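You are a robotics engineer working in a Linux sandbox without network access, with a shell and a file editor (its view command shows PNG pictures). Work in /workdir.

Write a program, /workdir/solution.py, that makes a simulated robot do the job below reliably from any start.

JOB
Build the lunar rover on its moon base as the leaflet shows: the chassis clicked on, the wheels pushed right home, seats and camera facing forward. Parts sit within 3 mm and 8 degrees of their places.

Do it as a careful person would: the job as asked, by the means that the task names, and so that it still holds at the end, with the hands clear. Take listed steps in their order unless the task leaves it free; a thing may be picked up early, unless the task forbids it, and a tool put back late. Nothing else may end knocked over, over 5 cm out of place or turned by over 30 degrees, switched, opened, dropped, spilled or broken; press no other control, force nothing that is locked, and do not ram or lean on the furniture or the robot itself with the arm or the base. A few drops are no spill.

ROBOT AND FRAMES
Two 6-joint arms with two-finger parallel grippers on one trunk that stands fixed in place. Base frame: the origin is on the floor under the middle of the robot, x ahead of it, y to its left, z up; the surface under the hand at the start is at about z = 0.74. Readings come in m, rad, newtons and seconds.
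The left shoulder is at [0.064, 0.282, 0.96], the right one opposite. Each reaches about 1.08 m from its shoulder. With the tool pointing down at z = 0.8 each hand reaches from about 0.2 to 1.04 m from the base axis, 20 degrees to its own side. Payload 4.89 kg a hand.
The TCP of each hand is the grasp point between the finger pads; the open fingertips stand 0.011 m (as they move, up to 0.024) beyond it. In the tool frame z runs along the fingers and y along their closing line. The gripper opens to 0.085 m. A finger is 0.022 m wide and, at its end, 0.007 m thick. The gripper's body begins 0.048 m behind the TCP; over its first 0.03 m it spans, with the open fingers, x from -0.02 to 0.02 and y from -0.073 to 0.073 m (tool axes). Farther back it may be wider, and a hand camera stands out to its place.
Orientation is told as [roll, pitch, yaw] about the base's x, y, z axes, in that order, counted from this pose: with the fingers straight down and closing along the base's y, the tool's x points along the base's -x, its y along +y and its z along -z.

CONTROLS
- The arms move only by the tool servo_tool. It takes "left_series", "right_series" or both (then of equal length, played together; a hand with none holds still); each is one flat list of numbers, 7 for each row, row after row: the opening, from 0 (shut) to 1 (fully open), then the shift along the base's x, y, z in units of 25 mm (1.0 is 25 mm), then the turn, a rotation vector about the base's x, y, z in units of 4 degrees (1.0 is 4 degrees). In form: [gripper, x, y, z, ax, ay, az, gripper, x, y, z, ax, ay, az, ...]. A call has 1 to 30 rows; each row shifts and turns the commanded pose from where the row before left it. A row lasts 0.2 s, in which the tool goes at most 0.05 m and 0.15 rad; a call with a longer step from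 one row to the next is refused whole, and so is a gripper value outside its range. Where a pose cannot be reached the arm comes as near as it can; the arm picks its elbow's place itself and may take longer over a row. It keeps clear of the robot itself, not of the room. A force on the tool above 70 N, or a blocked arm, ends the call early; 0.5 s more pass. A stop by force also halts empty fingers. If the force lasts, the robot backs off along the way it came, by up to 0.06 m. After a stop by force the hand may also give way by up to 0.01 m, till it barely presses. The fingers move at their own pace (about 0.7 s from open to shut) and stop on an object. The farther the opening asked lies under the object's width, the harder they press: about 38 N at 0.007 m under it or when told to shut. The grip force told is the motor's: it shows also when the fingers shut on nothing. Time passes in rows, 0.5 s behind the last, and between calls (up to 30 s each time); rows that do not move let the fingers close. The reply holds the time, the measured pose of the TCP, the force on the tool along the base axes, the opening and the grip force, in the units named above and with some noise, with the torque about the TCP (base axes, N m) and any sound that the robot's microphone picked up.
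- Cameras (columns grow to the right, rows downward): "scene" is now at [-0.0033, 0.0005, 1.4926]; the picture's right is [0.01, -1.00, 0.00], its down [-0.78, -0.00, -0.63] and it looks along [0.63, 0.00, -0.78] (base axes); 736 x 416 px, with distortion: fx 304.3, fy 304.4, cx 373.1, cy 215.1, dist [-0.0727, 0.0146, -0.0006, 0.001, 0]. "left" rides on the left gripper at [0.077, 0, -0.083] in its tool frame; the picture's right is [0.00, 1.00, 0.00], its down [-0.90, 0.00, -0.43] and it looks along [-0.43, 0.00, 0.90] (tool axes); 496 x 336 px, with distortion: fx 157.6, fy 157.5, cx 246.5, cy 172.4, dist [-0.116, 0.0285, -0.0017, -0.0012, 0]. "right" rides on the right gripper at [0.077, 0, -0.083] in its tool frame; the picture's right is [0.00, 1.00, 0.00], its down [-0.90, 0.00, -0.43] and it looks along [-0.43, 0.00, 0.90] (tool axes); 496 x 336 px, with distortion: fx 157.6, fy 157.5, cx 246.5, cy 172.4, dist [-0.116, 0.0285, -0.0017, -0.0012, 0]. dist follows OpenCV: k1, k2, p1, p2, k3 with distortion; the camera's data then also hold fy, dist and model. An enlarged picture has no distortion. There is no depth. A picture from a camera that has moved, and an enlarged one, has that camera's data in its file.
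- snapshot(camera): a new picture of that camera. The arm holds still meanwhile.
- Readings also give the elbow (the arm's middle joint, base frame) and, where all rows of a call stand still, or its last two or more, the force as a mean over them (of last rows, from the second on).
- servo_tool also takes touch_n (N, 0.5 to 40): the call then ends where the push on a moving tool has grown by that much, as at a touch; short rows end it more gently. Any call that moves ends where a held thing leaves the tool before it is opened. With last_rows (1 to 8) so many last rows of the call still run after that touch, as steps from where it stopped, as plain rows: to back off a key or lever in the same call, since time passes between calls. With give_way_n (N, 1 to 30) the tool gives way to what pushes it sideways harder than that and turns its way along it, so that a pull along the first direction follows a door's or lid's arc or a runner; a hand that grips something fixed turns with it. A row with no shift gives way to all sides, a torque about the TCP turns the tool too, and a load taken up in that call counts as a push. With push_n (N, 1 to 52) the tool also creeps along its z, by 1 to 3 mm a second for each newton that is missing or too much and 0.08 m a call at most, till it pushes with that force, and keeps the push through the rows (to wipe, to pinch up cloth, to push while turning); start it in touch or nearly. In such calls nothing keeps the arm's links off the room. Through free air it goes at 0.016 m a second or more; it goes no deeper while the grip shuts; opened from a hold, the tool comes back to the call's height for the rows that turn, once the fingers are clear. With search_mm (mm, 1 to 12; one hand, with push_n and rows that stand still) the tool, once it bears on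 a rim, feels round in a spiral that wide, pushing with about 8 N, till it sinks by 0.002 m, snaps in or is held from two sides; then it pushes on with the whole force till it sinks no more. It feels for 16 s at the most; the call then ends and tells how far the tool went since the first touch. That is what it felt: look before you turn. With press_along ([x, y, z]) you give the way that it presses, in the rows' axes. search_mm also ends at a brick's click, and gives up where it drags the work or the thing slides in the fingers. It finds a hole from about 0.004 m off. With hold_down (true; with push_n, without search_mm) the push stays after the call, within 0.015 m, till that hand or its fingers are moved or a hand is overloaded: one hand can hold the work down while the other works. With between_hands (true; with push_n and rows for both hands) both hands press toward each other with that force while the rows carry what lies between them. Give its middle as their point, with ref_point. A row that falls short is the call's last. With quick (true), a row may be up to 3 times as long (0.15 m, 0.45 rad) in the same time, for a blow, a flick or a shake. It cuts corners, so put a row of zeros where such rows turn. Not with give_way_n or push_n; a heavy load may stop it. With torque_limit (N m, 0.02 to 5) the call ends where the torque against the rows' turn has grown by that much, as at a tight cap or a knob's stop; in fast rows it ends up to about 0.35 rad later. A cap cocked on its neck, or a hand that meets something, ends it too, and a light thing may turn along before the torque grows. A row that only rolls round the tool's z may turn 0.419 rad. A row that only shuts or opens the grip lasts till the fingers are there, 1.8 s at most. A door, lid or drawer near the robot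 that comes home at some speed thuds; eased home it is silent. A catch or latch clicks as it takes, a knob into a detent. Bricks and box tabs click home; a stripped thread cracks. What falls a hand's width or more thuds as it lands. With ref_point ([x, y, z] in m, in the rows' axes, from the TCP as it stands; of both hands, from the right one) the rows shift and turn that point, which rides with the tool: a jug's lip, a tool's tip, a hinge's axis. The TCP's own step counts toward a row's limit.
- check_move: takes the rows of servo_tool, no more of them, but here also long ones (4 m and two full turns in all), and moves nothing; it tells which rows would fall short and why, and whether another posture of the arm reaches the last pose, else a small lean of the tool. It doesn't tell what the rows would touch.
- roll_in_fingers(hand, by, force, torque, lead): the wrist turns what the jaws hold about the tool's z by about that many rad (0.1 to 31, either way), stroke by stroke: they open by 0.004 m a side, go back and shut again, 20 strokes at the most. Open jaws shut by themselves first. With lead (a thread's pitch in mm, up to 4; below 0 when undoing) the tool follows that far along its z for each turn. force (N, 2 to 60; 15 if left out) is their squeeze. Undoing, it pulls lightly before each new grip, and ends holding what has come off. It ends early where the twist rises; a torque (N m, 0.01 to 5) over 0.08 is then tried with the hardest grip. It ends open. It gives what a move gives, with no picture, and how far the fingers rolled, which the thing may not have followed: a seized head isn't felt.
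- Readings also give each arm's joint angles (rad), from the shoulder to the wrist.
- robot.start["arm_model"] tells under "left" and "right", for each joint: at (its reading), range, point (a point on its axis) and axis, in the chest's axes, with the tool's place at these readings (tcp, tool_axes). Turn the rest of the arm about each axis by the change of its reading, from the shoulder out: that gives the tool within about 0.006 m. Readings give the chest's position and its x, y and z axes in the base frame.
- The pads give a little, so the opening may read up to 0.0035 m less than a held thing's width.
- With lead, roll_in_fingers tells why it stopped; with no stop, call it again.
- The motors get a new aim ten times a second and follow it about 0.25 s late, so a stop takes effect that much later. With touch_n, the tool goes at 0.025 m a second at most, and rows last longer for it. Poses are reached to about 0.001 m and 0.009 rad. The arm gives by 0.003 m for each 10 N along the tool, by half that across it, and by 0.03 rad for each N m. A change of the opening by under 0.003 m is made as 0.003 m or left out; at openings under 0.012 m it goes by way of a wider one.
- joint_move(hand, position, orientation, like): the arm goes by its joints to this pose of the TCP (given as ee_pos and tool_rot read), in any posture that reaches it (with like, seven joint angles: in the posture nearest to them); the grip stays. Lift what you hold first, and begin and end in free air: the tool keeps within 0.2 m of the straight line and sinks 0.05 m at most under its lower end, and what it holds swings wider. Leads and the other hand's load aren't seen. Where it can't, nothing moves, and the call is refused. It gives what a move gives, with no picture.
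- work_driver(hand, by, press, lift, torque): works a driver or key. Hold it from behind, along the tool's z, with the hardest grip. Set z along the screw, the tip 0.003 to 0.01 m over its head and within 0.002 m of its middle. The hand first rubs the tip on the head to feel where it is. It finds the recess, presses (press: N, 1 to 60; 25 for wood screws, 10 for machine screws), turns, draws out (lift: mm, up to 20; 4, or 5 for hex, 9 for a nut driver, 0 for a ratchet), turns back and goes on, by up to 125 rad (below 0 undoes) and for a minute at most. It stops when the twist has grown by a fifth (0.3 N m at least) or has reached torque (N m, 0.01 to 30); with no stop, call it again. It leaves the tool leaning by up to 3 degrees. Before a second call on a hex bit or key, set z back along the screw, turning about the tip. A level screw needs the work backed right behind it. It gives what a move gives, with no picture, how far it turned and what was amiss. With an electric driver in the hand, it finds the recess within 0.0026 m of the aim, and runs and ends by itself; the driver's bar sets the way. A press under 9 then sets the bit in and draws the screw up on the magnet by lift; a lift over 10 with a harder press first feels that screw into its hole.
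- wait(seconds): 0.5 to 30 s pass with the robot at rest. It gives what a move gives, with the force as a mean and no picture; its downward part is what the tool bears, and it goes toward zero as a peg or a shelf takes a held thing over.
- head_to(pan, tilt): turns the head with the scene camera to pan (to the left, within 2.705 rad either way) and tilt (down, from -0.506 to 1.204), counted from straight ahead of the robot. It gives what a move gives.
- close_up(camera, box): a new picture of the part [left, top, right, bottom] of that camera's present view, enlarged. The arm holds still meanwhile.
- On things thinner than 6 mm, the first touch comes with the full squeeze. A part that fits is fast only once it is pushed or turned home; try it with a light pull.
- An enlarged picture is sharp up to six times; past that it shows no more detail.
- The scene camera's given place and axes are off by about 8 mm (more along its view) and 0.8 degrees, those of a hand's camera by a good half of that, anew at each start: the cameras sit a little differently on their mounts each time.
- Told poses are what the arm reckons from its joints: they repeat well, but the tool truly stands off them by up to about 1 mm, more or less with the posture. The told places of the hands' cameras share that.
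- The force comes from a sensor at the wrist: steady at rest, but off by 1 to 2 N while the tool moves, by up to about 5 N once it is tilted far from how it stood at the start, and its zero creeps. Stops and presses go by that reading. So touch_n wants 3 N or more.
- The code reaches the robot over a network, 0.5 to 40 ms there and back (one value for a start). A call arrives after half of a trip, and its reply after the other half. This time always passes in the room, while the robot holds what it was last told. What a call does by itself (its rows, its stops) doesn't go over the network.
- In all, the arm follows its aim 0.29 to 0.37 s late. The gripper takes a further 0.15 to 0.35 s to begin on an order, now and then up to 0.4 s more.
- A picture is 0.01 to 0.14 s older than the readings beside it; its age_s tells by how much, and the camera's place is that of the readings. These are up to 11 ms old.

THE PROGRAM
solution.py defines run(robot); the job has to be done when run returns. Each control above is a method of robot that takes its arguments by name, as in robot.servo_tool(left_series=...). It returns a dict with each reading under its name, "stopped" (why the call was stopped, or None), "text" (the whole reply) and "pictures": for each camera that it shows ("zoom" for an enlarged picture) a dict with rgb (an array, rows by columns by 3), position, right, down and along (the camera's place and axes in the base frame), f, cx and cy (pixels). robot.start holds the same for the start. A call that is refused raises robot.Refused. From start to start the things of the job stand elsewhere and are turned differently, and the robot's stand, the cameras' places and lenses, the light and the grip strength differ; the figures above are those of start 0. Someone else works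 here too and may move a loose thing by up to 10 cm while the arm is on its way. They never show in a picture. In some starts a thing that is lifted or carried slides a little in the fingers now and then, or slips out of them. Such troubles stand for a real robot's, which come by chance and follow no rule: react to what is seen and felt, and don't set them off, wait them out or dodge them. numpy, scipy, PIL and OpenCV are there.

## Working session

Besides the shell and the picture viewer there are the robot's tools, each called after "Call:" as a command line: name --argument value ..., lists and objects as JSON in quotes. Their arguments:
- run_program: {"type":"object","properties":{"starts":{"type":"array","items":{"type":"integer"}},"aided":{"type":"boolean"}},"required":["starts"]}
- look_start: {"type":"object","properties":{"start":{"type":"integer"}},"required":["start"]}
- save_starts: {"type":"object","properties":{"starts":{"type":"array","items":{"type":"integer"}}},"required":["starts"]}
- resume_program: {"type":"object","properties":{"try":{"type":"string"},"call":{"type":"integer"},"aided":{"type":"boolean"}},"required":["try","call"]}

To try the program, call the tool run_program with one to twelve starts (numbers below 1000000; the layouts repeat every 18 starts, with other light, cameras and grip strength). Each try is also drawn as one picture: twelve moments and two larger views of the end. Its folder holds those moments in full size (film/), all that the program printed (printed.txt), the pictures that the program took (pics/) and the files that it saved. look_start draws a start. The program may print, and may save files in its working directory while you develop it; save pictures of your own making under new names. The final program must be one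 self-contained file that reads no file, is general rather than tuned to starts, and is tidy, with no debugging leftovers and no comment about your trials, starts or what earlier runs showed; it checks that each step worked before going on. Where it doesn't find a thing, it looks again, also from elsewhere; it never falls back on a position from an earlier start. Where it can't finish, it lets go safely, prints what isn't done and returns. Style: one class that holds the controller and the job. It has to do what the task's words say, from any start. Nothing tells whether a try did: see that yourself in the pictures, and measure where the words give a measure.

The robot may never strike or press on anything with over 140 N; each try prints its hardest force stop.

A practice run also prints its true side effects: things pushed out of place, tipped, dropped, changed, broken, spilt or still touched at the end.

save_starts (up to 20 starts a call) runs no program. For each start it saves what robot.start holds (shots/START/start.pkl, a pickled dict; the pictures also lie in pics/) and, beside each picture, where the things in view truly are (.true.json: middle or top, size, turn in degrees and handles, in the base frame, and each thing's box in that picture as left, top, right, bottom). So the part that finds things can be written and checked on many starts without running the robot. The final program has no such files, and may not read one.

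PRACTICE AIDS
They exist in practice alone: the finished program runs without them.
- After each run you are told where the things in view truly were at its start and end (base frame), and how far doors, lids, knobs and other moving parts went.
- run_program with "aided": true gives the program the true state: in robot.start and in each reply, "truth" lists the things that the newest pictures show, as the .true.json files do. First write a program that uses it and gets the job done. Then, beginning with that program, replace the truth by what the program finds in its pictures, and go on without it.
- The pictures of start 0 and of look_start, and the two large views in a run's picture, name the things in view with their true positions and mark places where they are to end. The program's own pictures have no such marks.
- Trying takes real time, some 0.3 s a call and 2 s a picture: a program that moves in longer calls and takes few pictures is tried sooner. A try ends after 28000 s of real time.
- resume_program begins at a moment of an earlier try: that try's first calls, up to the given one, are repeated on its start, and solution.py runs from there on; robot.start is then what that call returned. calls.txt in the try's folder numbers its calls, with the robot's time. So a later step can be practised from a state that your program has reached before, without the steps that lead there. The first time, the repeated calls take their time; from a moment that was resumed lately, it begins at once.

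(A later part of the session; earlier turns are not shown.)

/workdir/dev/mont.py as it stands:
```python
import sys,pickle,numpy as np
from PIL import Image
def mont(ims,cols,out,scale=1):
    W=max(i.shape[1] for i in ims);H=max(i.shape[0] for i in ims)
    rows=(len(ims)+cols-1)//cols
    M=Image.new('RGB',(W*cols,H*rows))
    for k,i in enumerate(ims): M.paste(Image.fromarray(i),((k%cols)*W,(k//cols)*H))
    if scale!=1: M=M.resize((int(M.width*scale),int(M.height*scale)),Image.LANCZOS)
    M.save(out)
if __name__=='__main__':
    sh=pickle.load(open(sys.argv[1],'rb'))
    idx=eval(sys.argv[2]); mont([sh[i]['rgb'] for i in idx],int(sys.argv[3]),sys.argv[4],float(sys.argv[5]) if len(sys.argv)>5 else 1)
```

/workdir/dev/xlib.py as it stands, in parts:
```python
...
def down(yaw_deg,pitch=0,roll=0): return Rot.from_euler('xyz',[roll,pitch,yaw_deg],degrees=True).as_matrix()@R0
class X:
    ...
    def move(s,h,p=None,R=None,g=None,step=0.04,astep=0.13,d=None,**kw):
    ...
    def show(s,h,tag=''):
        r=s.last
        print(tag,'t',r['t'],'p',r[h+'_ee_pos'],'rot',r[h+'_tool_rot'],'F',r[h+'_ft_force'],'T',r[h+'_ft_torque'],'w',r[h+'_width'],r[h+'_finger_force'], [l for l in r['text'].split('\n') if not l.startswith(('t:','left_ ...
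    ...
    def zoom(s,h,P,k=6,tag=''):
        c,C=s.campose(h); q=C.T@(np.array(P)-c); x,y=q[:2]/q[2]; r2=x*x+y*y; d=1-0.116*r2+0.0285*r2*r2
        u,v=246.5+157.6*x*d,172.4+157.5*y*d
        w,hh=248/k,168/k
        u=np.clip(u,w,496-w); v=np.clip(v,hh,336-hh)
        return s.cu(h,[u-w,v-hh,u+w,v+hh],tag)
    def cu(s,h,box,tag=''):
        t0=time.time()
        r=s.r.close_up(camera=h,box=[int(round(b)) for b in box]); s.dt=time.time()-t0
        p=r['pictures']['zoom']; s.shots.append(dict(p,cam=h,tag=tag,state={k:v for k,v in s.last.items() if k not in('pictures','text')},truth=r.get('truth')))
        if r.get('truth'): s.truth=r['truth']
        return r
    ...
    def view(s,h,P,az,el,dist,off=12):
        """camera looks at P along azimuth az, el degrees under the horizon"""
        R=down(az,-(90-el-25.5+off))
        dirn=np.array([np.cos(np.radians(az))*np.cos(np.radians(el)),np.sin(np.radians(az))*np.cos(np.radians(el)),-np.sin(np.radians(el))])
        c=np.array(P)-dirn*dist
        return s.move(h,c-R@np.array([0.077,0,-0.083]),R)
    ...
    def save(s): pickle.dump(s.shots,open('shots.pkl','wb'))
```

View /tmp/a.png

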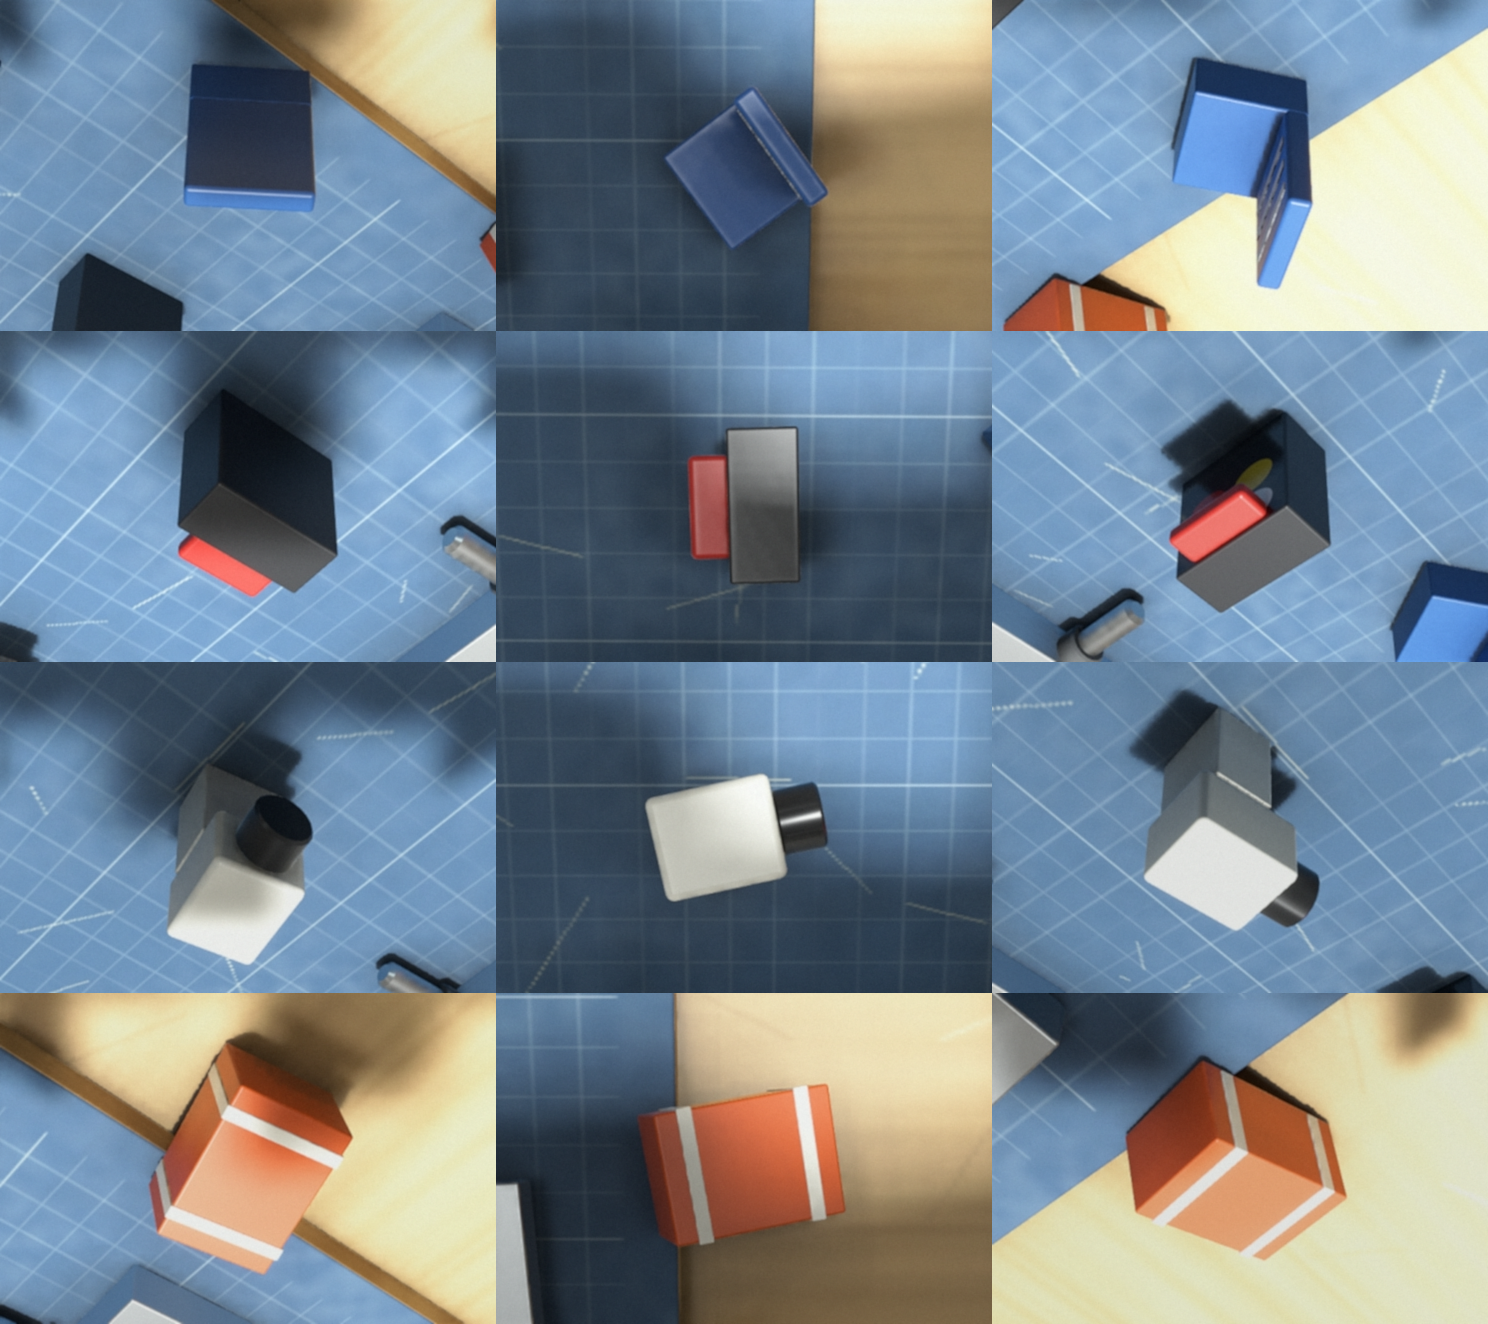

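View /tmp/b.png

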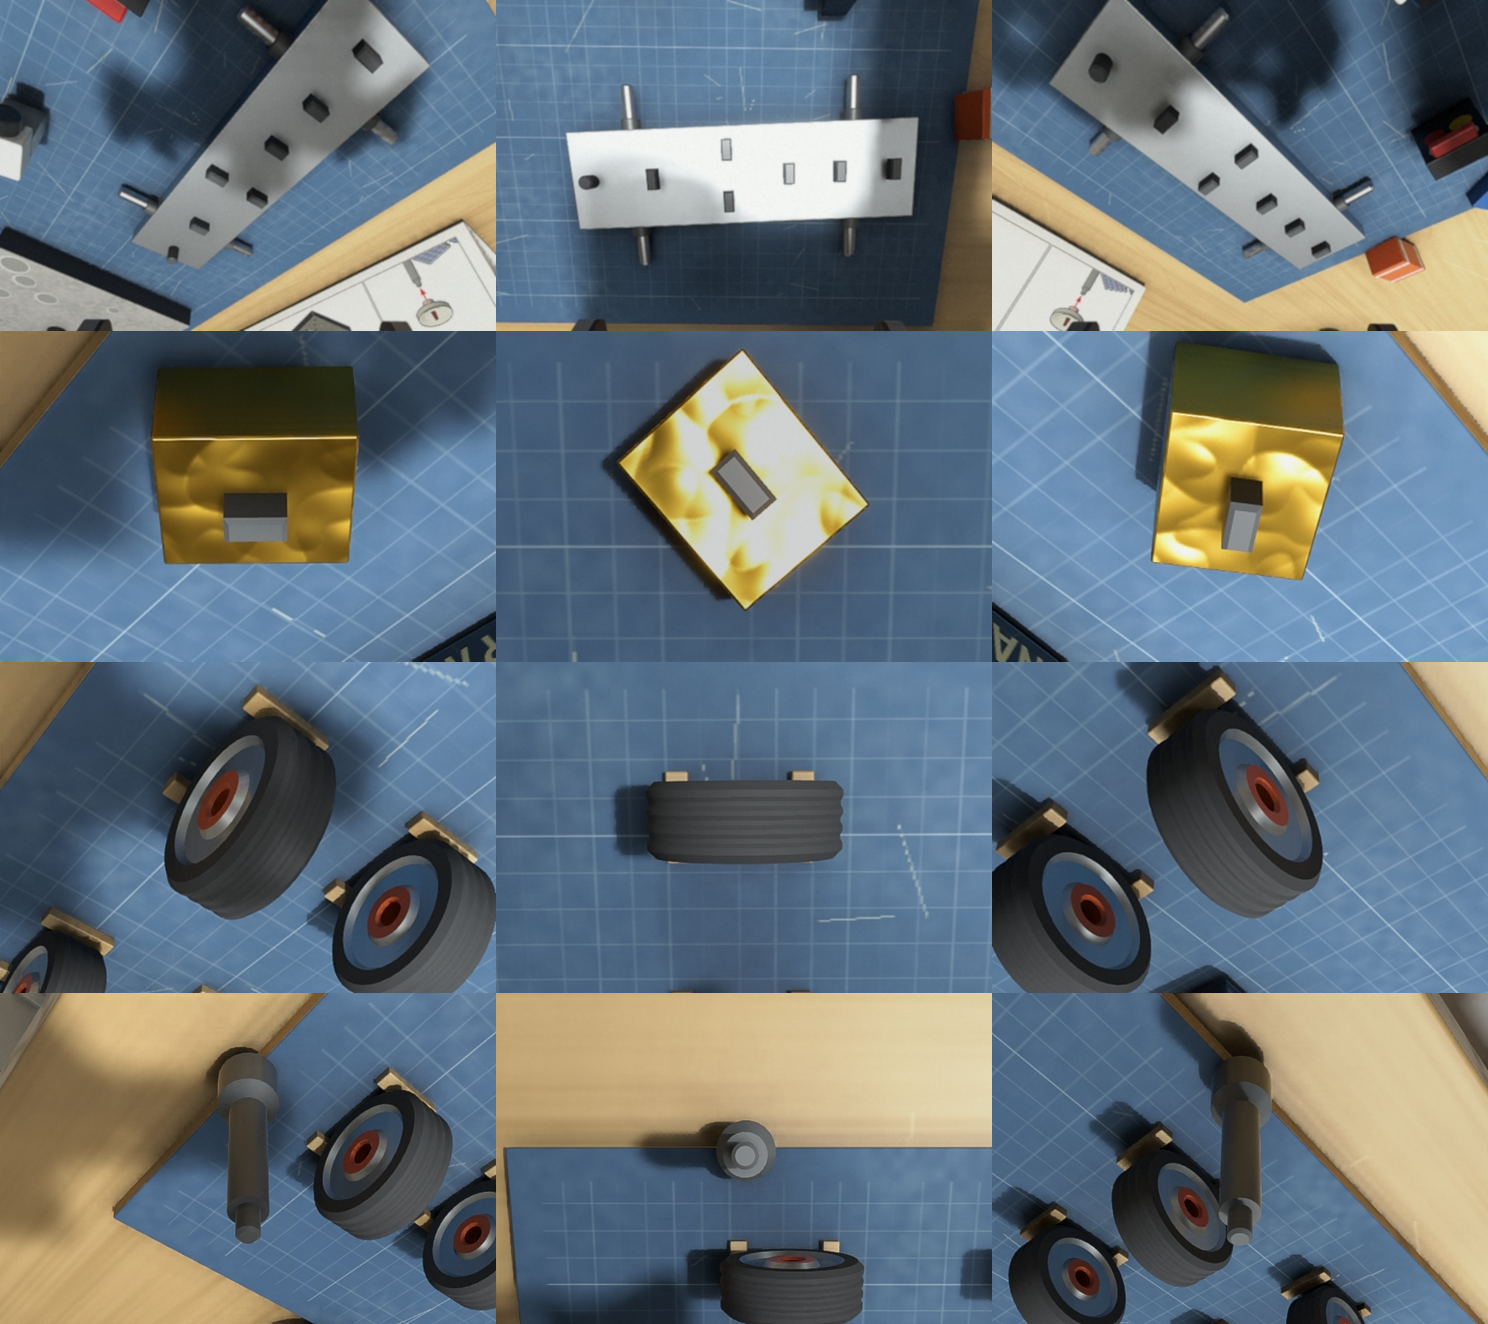

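View /tmp/c.png

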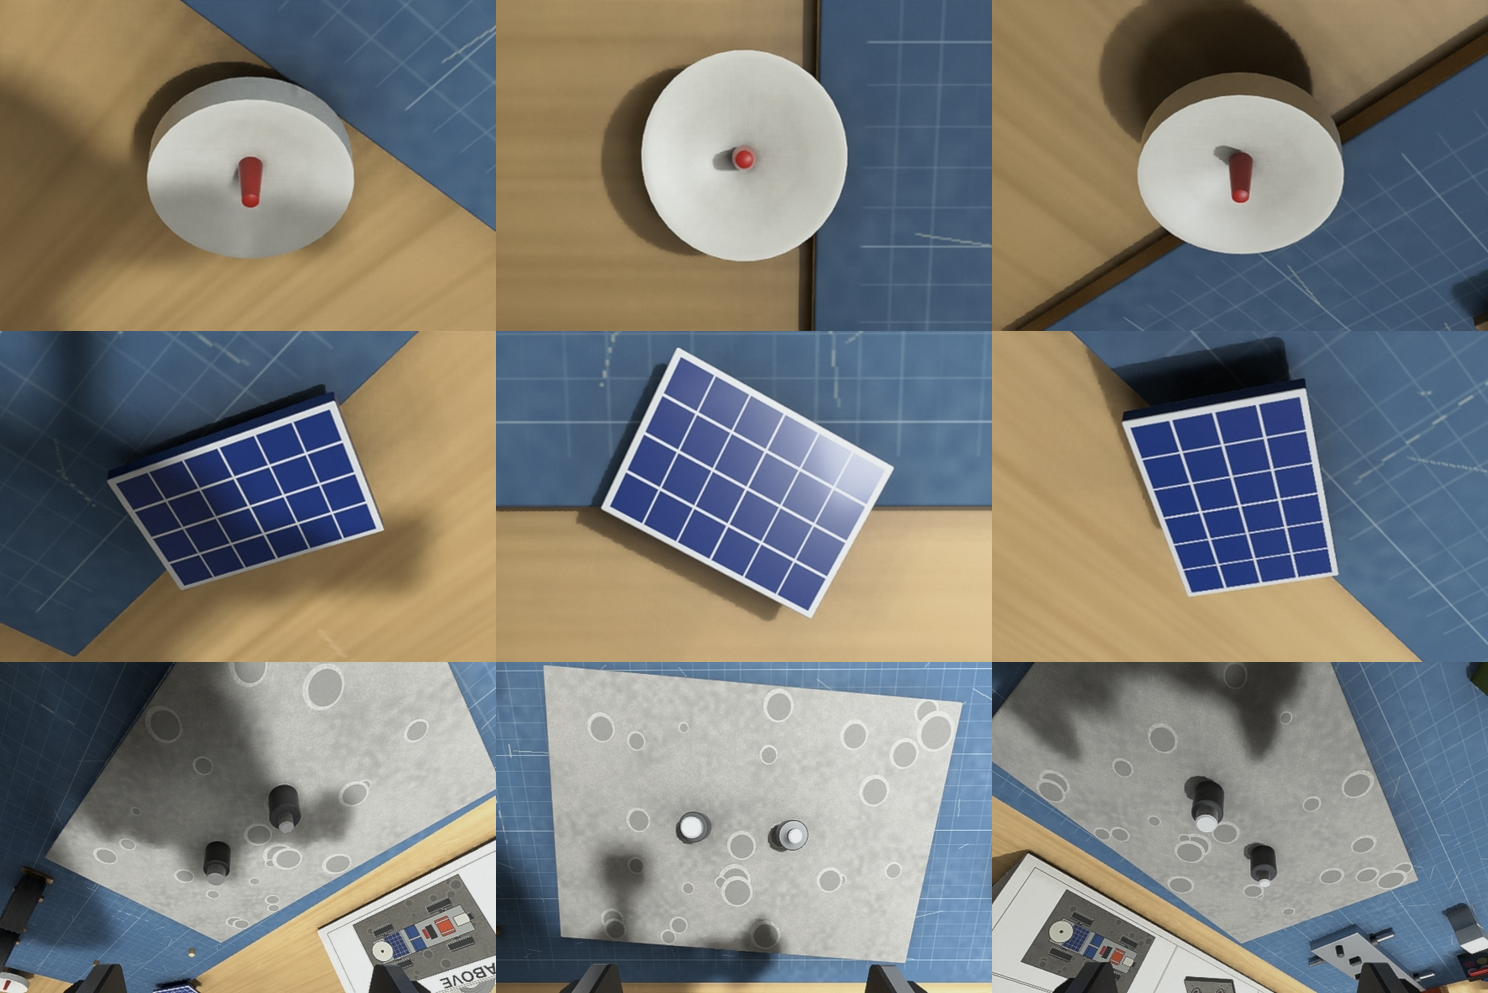

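```bash
cd /workdir; cat dev/xlib.py - > solution.py <<'EOF'
def run(robot):
    x=X(robot)
    T0=x.truth
    def C(n,k=0): return np.array([t for t in T0 if n in t['name']][k]['centre'])
    for h,sg in(('right',-1),('left',1)):
        other='left' if h=='right' else 'right'
        x.move(other,[0.55,-sg*0.45,1.05],down(0))
        for az,el,d in [(-90,88,.25),(-45,60,.25),(0,88,.25),(0,55,.25),(0,88,.33),(45,60,.25),(90,88,.25),(90,60,.2),(0,70,.2),(-90,60,.2)]:
            x.view(h,C('base'),az,el,d); x.move(h)
            x.zoom(h,C('base'),1.7*d/.25,'base')
            if el<65: x.zoom(h,C('base'),6,'posts')
        x.move(h,[0.55,sg*0.25,1.0],down(0))
        for g in (1,.6,.3,0):
            x.move(h,g=g); x.move(h); x.cu(h,[124,140,372,308],'fingers'); x.show(h)
        x.move(h,g=1)
    for n,h,k in [('seat','left',6),('console','left',6),('camera','left',6),('chest','left',6),('chassis','left',2.3),('battery','right',6),('wheel','right',5),('mast','right',4),('dish','right',5),('roof','right',5)]:
        for az,el in [(-100,55),(-50,40),(0,88),(0,35),(50,40),(100,55)]:
            x.view(h,C(n),az,el,0.24); x.move(h)
            x.zoom(h,C(n),k*1.15 if k<6 else 7,n)
            if n=='chassis':
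                for s in(-1,1): x.zoom(h,C(n)+[0,s*0.05,0],4.5,'chassis')
        x.move(h,d=[0,0,0.08],R=down(0))
        if n=='chassis': x.move('left',[0.55,0.4,1.0],down(0))
    x.save()
EOF
```

```text
(no output)
```

Call:
run_program --starts '[0]' --aided true

```text
start 0: the program ran to its end; ended at 338 s after 303 calls; force stops 0; side effects: none; picture: runs/005_start0/film.png
truly, at the start (base frame, m): moon base middle [0.651, -0.018, 0.772], turned -95.0 degrees; rover wheel middle [0.497, -0.198, 0.772], turned -90.0 degrees; rover wheel middle [0.557, -0.198, 0.772], turned -90.0 degrees; rover wheel middle [0.497, -0.298, 0.772], turned -90.0 degrees; rover wheel middle [0.557, -0.298, 0.772], turned -90.0 degrees; rover seat middle [0.558, 0.384, 0.767], turned 127.0 degrees; rover seat middle [0.497, 0.35, 0.767], turned -95.0 degrees; control console middle [0.57, 0.315, 0.763], turned -88.0 degrees; sample chest middle [0.635, 0.414, 0.755], turned -170.0 degrees; rover camera middle [0.561, 0.223, 0.767], turned -78.0 degrees; battery block middle [0.488, -0.002, 0.763], turned -49.0 degrees; solar roof middle [0.767, -0.307, 0.755], turned -28.0 degrees; aerial mast middle [0.453, -0.314, 0.784], turned 7.0 degrees; aerial dish middle [0.579, -0.418, 0.755], turned -30.0 degrees; rover chassis middle [0.672, 0.27, 0.76], turned -87.0 degrees; rover leaflet middle [0.915, 0.114, 0.873], turned -92.0 degrees
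truly, at the end (base frame, m): moon base middle [0.651, -0.018, 0.772], turned -95.0 degrees; rover wheel middle [0.497, -0.198, 0.772], turned -90.0 degrees; rover wheel middle [0.557, -0.198, 0.772], turned -90.0 degrees; rover wheel middle [0.497, -0.298, 0.772], turned -90.0 degrees; rover wheel middle [0.557, -0.298, 0.772], turned -90.0 degrees; rover seat middle [0.558, 0.384, 0.767], turned 127.0 degrees; rover seat middle [0.497, 0.35, 0.767], turned -95.0 degrees; control console middle [0.57, 0.315, 0.763], turned -88.0 degrees; sample chest middle [0.635, 0.414, 0.755], turned -170.0 degrees; rover camera middle [0.561, 0.223, 0.767], turned -78.0 degrees; battery block middle [0.488, -0.002, 0.763], turned -49.0 degrees; solar roof middle [0.767, -0.307, 0.755], turned -28.0 degrees; aerial mast middle [0.453, -0.314, 0.784], turned 7.0 degrees; aerial dish middle [0.579, -0.418, 0.755], turned -30.0 degrees; rover chassis middle [0.672, 0.27, 0.76], turned -87.0 degrees; folded blue t-shirt middle [0.837, 0.591, 0.771], turned -89.0 degrees
 t 40.0 p [0.5492, -0.2489, 1.0002] rot [0.003, -0.002, 0.002] F [0.2, 0.4, 0.4] T [-0.05, 0.04, -0.01] w 0.0853 0.0 ["right joints allow a turn about the tool's z of: [2.967, -3.142]"]
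 t 42.4 p [0.5492, -0.2489, 1.0002] rot [0.003, -0.002, 0.002] F [0.1, 0.4, 0.2] T [-0.05, 0.02, 0.0] w 0.0512 0.1 ["right joints allow a turn about the tool's z of: [2.967, -3.142]"]
 t 44.5 p [0.5492, -0.2489, 1.0002] rot [0.003, -0.002, 0.002] F [0.2, 0.3, 0.5] T [-0.03, 0.03, -0.01] w 0.0253 0.0 ["right joints allow a turn about the tool's z of: [2.967, -3.142]"]
 t 46.9 p [0.5492, -0.2489, 1.0002] rot [0.003, -0.002, 0.002] F [0.2, 0.4, 0.3] T [-0.04, 0.04, -0.01] w 0.0 28.2 ["right joints allow a turn about the tool's z of: [2.967, -3.142]"]
 t 89.0 p [0.5491, 0.25, 0.9992] rot [-0.002, 0.001, -0.007] F [-0.2, -0.5, -0.3] T [0.08, -0.04, 0.0] w 0.0853 0.1 ["left joints allow a turn about the tool's z of: [3.142, -2.967]"]
 t 91.4 p [0.5491, 0.25, 0.9992] rot [-0.002, 0.001, -0.007] F [-0.2, -0.4, -0.3] T [0.07, -0.04, 0.0] w 0.0512 0.0 ["left joints allow a turn about the tool's z of: [3.142, -2.967]"]
 t 93.6 p [0.5491, 0.25, 0.9992] rot [-0.002, 0.001, -0.007] F [-0.1, -0.3, 0.0] T [0.04, -0.02, -0.01] w 0.0253 0.0 ["left joints allow a turn about the tool's z of: [3.142, -2.967]"]
 t 96.0 p [0.5491, 0.25, 0.9992] rot [-0.002, 0.001, -0.007] F [-0.1, -0.3, -0.4] T [0.07, -0.02, 0.0] w 0.0 27.5 ["left joints allow a turn about the tool's z of: [3.142, -2.967]"]
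```

```bash
cd /workdir; cat > dev/ba.py <<'EOF'
import pickle,numpy as np,cv2,sys
from scipy.optimize import least_squares
from scipy.spatial.transform import Rotation as Rot
np.set_printoptions(precision=2,suppress=True,linewidth=160)
sh=pickle.load(open('runs/005_start0/shots.pkl','rb'))
print([(i,s['tag']) for i,s in enumerate(sh) if i==0 or s['tag']!=sh[i-1]['tag'] and s['tag'] not in('posts','base')])
Z=0.764
def camT(s):
    R=np.array([s['right'],s['down'],s['along']]).T; u,_,vt=np.linalg.svd(R); return u@vt,np.array(s['position'])
def ortho(s):
    R,c=camT(s); xs=np.arange(0.55,0.75,0.0005); ys=np.arange(-0.16,0.12,0.0005)
    P=np.stack([*np.meshgrid(xs,ys),np.full((len(ys),len(xs)),Z)],-1); q=(P-c)@R
    uv=(q[...,:2]/q[...,2:]*s['f']+[s['cx'],s['cy']]).astype(np.float32)
    g=np.log(s['rgb'].astype(np.float32).mean(2)+5)
    o=cv2.remap(g,uv[...,0],uv[...,1],cv2.INTER_LINEAR,borderValue=np.nan)
    ok=np.isfinite(o); o[~ok]=0
    o=cv2.GaussianBlur(o,(0,0),1.2)-cv2.GaussianBlur(o,(0,0),4)
    return o,cv2.erode(ok.astype(np.uint8),np.ones((15,15))),uv
V=[s for s in sh if s['tag']=='base']
O=[ortho(s) for s in V]
ref=O[4][0]
pts=cv2.goodFeaturesToTrack(ref,80,0.02,20,blockSize=15)[:,0].astype(int)
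obs=[];P0=[]
for (u,v) in pts:
    p=np.array([0.55+u*.0005,-0.16+v*.0005]); l=Rot.from_euler('z',95,degrees=True).as_matrix()[:2,:2]@(p-[0.651,-0.018])
    if abs(l[0])>0.112 or abs(l[1])>0.072 or (abs(l[0])<0.055 and abs(l[1])<0.03): continue
    if min(u,v)<52 or u>ref.shape[1]-52 or v>ref.shape[0]-52: continue
    t=ref[v-16:v+17,u-16:u+17]; k=len(P0); P0.append([*p,Z])
    for i,(o,ok,uv) in enumerate(O):
        w=o[v-50:v+51,u-50:u+51]; m=cv2.matchTemplate(w,t,cv2.TM_CCOEFF_NORMED); a,b=np.unravel_index(m.argmax(),m.shape)
        if m[a,b]<0.85 or min(a,b)<1 or max(a,b)>m.shape[0]-2: continue
        sp=lambda l,c,r:(l-r)/(2*(l-2*c+r))
        uu=u-34+b+sp(*m[a,b-1:b+2]); vv=v-34+a+sp(*m[a-1:a+2,b])
        if not ok[int(vv),int(uu)]: continue
        q=[cv2.getRectSubPix(np.ascontiguousarray(uv[...,j]),(1,1),(uu,vv))[0,0] for j in(0,1)]
        obs.append((i,k,*q))
obs=np.array(obs);I=obs[:,0].astype(int);K=obs[:,1].astype(int);P0=np.array(P0);print(len(P0),np.bincount(I))
Rs=np.array([camT(s)[0] for s in V]);cs=np.array([camT(s)[1] for s in V]);fs=np.array([s['f'] for s in V]);cc=np.array([[s['cx'],s['cy']] for s in V]);h=np.array([s['cam']=='left' for s in V]).astype(int)
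def run(sel,intr,perview=False):
    def res(x):
        m=x[:18].reshape(2,9); z=x[18]; P=np.c_[P0[:,:2]+x[19:19+2*len(P0)].reshape(-1,2)*1e-3,np.full(len(P0),Z+z*1e-3)]
        dv=x[19+2*len(P0):].reshape(-1,3)*1e-3
        q=np.einsum('nij,ni->nj',Rs[I],P[K]-cs[I]-dv[I]*perview)-m[h[I],:3]*1e-3
        q=Rot.from_rotvec(m[h[I],3:6]*1e-3).inv().apply(q)
        uv=(q[:,:2]/q[:,2:]*(1+intr*m[h[I],6:7]*1e-3)+intr*m[h[I],7:9]*1e-3)*fs[I,None]+cc[I]
        r=((uv-obs[:,2:])*q[:,2:]/fs[I,None]*1e3)
        res.r=r
        return np.r_[r[sel].ravel(),x[:19+2*len(P0)]*1e-3,dv.ravel()*300]
    o=least_squares(res,np.zeros(19+2*len(P0)+3*len(V)),loss='soft_l1',f_scale=0.2); res(o.x)
    print('mount',o.x[:18].reshape(2,9),'z',o.x[18],'med',np.median(np.abs(res.r[sel])))
    print(' per view mean', np.array([np.median(res.r[(I==i)],0) if (I==i).any() else [0,0] for i in range(len(V))]).T)
    if perview: print(o.x[19+2*len(P0):].reshape(-1,3).T)
run(h[I]==0,0);run(h[I]==0,1);run(h[I]==1,0);run(h[I]==1,1);run(I>=0,0)
EOF
python3 dev/ba.py; python3 - <<'EOF'
import pickle,sys
sys.path.insert(0,'/workdir/dev')
from mont import mont
sh=pickle.load(open('/workdir/runs/005_start0/shots.pkl','rb'))
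f=[s['rgb'] for s in sh if s['tag']=='fingers'][:4]+[s['rgb'] for s in sh if s['tag']=='posts'][:2]
mont(f,3,'/tmp/a.png')
EOF
```

```text
[(0, 'base'), (15, 'fingers'), (34, 'fingers'), (38, 'seat'), (44, 'console'), (50, 'camera'), (56, 'chest'), (62, 'chassis'), (80, 'battery'), (86, 'wheel'), (92, 'mast'), (98, 'dish'), (104, 'roof')]
18 [18 17 18 17 18 17 17 17 18 16 17 15 18 15 18 16 17  9 17 11]
mount [[ 0.44  0.48  4.65 -8.86 -1.66 -5.55 -0.   -0.   -0.  ]
 [ 0.   -0.   -0.    0.    0.   -0.   -0.    0.   -0.  ]] z 4.3310807210462565 med 0.08838253625739105
 per view mean [[ 0.33 -0.34  0.24  0.02 -0.07 -0.28  0.13  0.06 -0.07 -0.08  0.32  0.33  0.52  1.76  0.75  0.09  1.15 -0.22  0.75 -1.32]
 [-0.08 -0.09  0.13  0.03  0.01  0.07 -0.02  0.04 -0.09 -0.04 -0.63 -1.74 -1.15 -1.37 -0.38 -1.14 -0.89 -2.64 -1.77 -2.96]]
mount [[ 0.46  0.49  4.65 -8.85 -3.94 -5.53 -0.36 -2.35 -0.08]
 [-0.    0.   -0.   -0.   -0.   -0.   -0.   -0.    0.  ]] z 4.335804213033335 med 0.08345287680737304
 per view mean [[ 0.31 -0.34  0.25  0.03 -0.08 -0.28  0.12  0.05 -0.05 -0.08  0.25  0.38  0.54  1.8   0.72  0.12  1.22 -0.23  0.75 -1.33]
 [-0.07 -0.08  0.13  0.03  0.    0.08  0.01  0.04 -0.09 -0.05 -0.63 -1.76 -1.21 -1.39 -0.41 -1.09 -0.87 -2.61 -1.83 -2.97]]
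mount [[  0.     0.     0.     0.     0.     0.     0.     0.     0.  ]
 [  0.32  -0.46  -6.07  -4.62   2.95 -10.02  -0.    -0.    -0.  ]] z 4.579947459934682 med 0.08273612000146005
 per view mean [[ 0.56 -0.5  -0.   -0.61 -0.6  -0.58 -0.37 -0.46 -0.32 -0.09  0.25 -0.22  0.01  0.06  0.02 -0.14 -0.01  0.23 -0.01 -0.09]
 [ 3.85  4.2   4.46  4.29  4.93  4.07  4.17  3.21  4.01  3.54  0.07 -0.16 -0.1  -0.01  0.07  0.03 -0.04  0.11  0.05 -0.03]]
mount [[ 0.    0.    0.    0.    0.    0.    0.    0.    0.  ]
 [ 0.34 -0.51 -5.94 -6.52  1.33 -9.75  2.45 -1.58  2.49]] z 4.547760154146843 med 0.07825270833640112
 per view mean [[ 0.66 -0.57  0.01 -0.64 -0.59 -0.63 -0.57 -0.64 -0.31 -0.16  0.22 -0.22  0.02  0.06  0.02 -0.14 -0.02  0.24  0.   -0.1 ]
 [ 3.83  4.09  4.56  4.41  5.03  4.    4.22  3.18  4.1   3.51  0.06 -0.18 -0.1  -0.01  0.06  0.04 -0.04  0.11  0.04 -0.01]]
mount [[  0.46   0.61   4.5   -8.76  -1.96  -4.8   -0.    -0.     0.  ]
 [  0.27  -0.6   -6.    -4.78   3.34 -10.77   0.     0.    -0.  ]] z 4.443903723669084 med 0.0882827810060211
 per view mean [[ 0.41 -0.28  0.26  0.04 -0.05 -0.33  0.1   0.05 -0.07 -0.01  0.15 -0.27 -0.01  0.07  0.   -0.07  0.06  0.32 -0.01 -0.17]
 [-0.15 -0.04  0.13  0.07  0.01  0.09 -0.1   0.02 -0.07 -0.07  0.12 -0.22 -0.12 -0.02  0.05  0.   -0.01  0.15  0.03  0.02]]
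```

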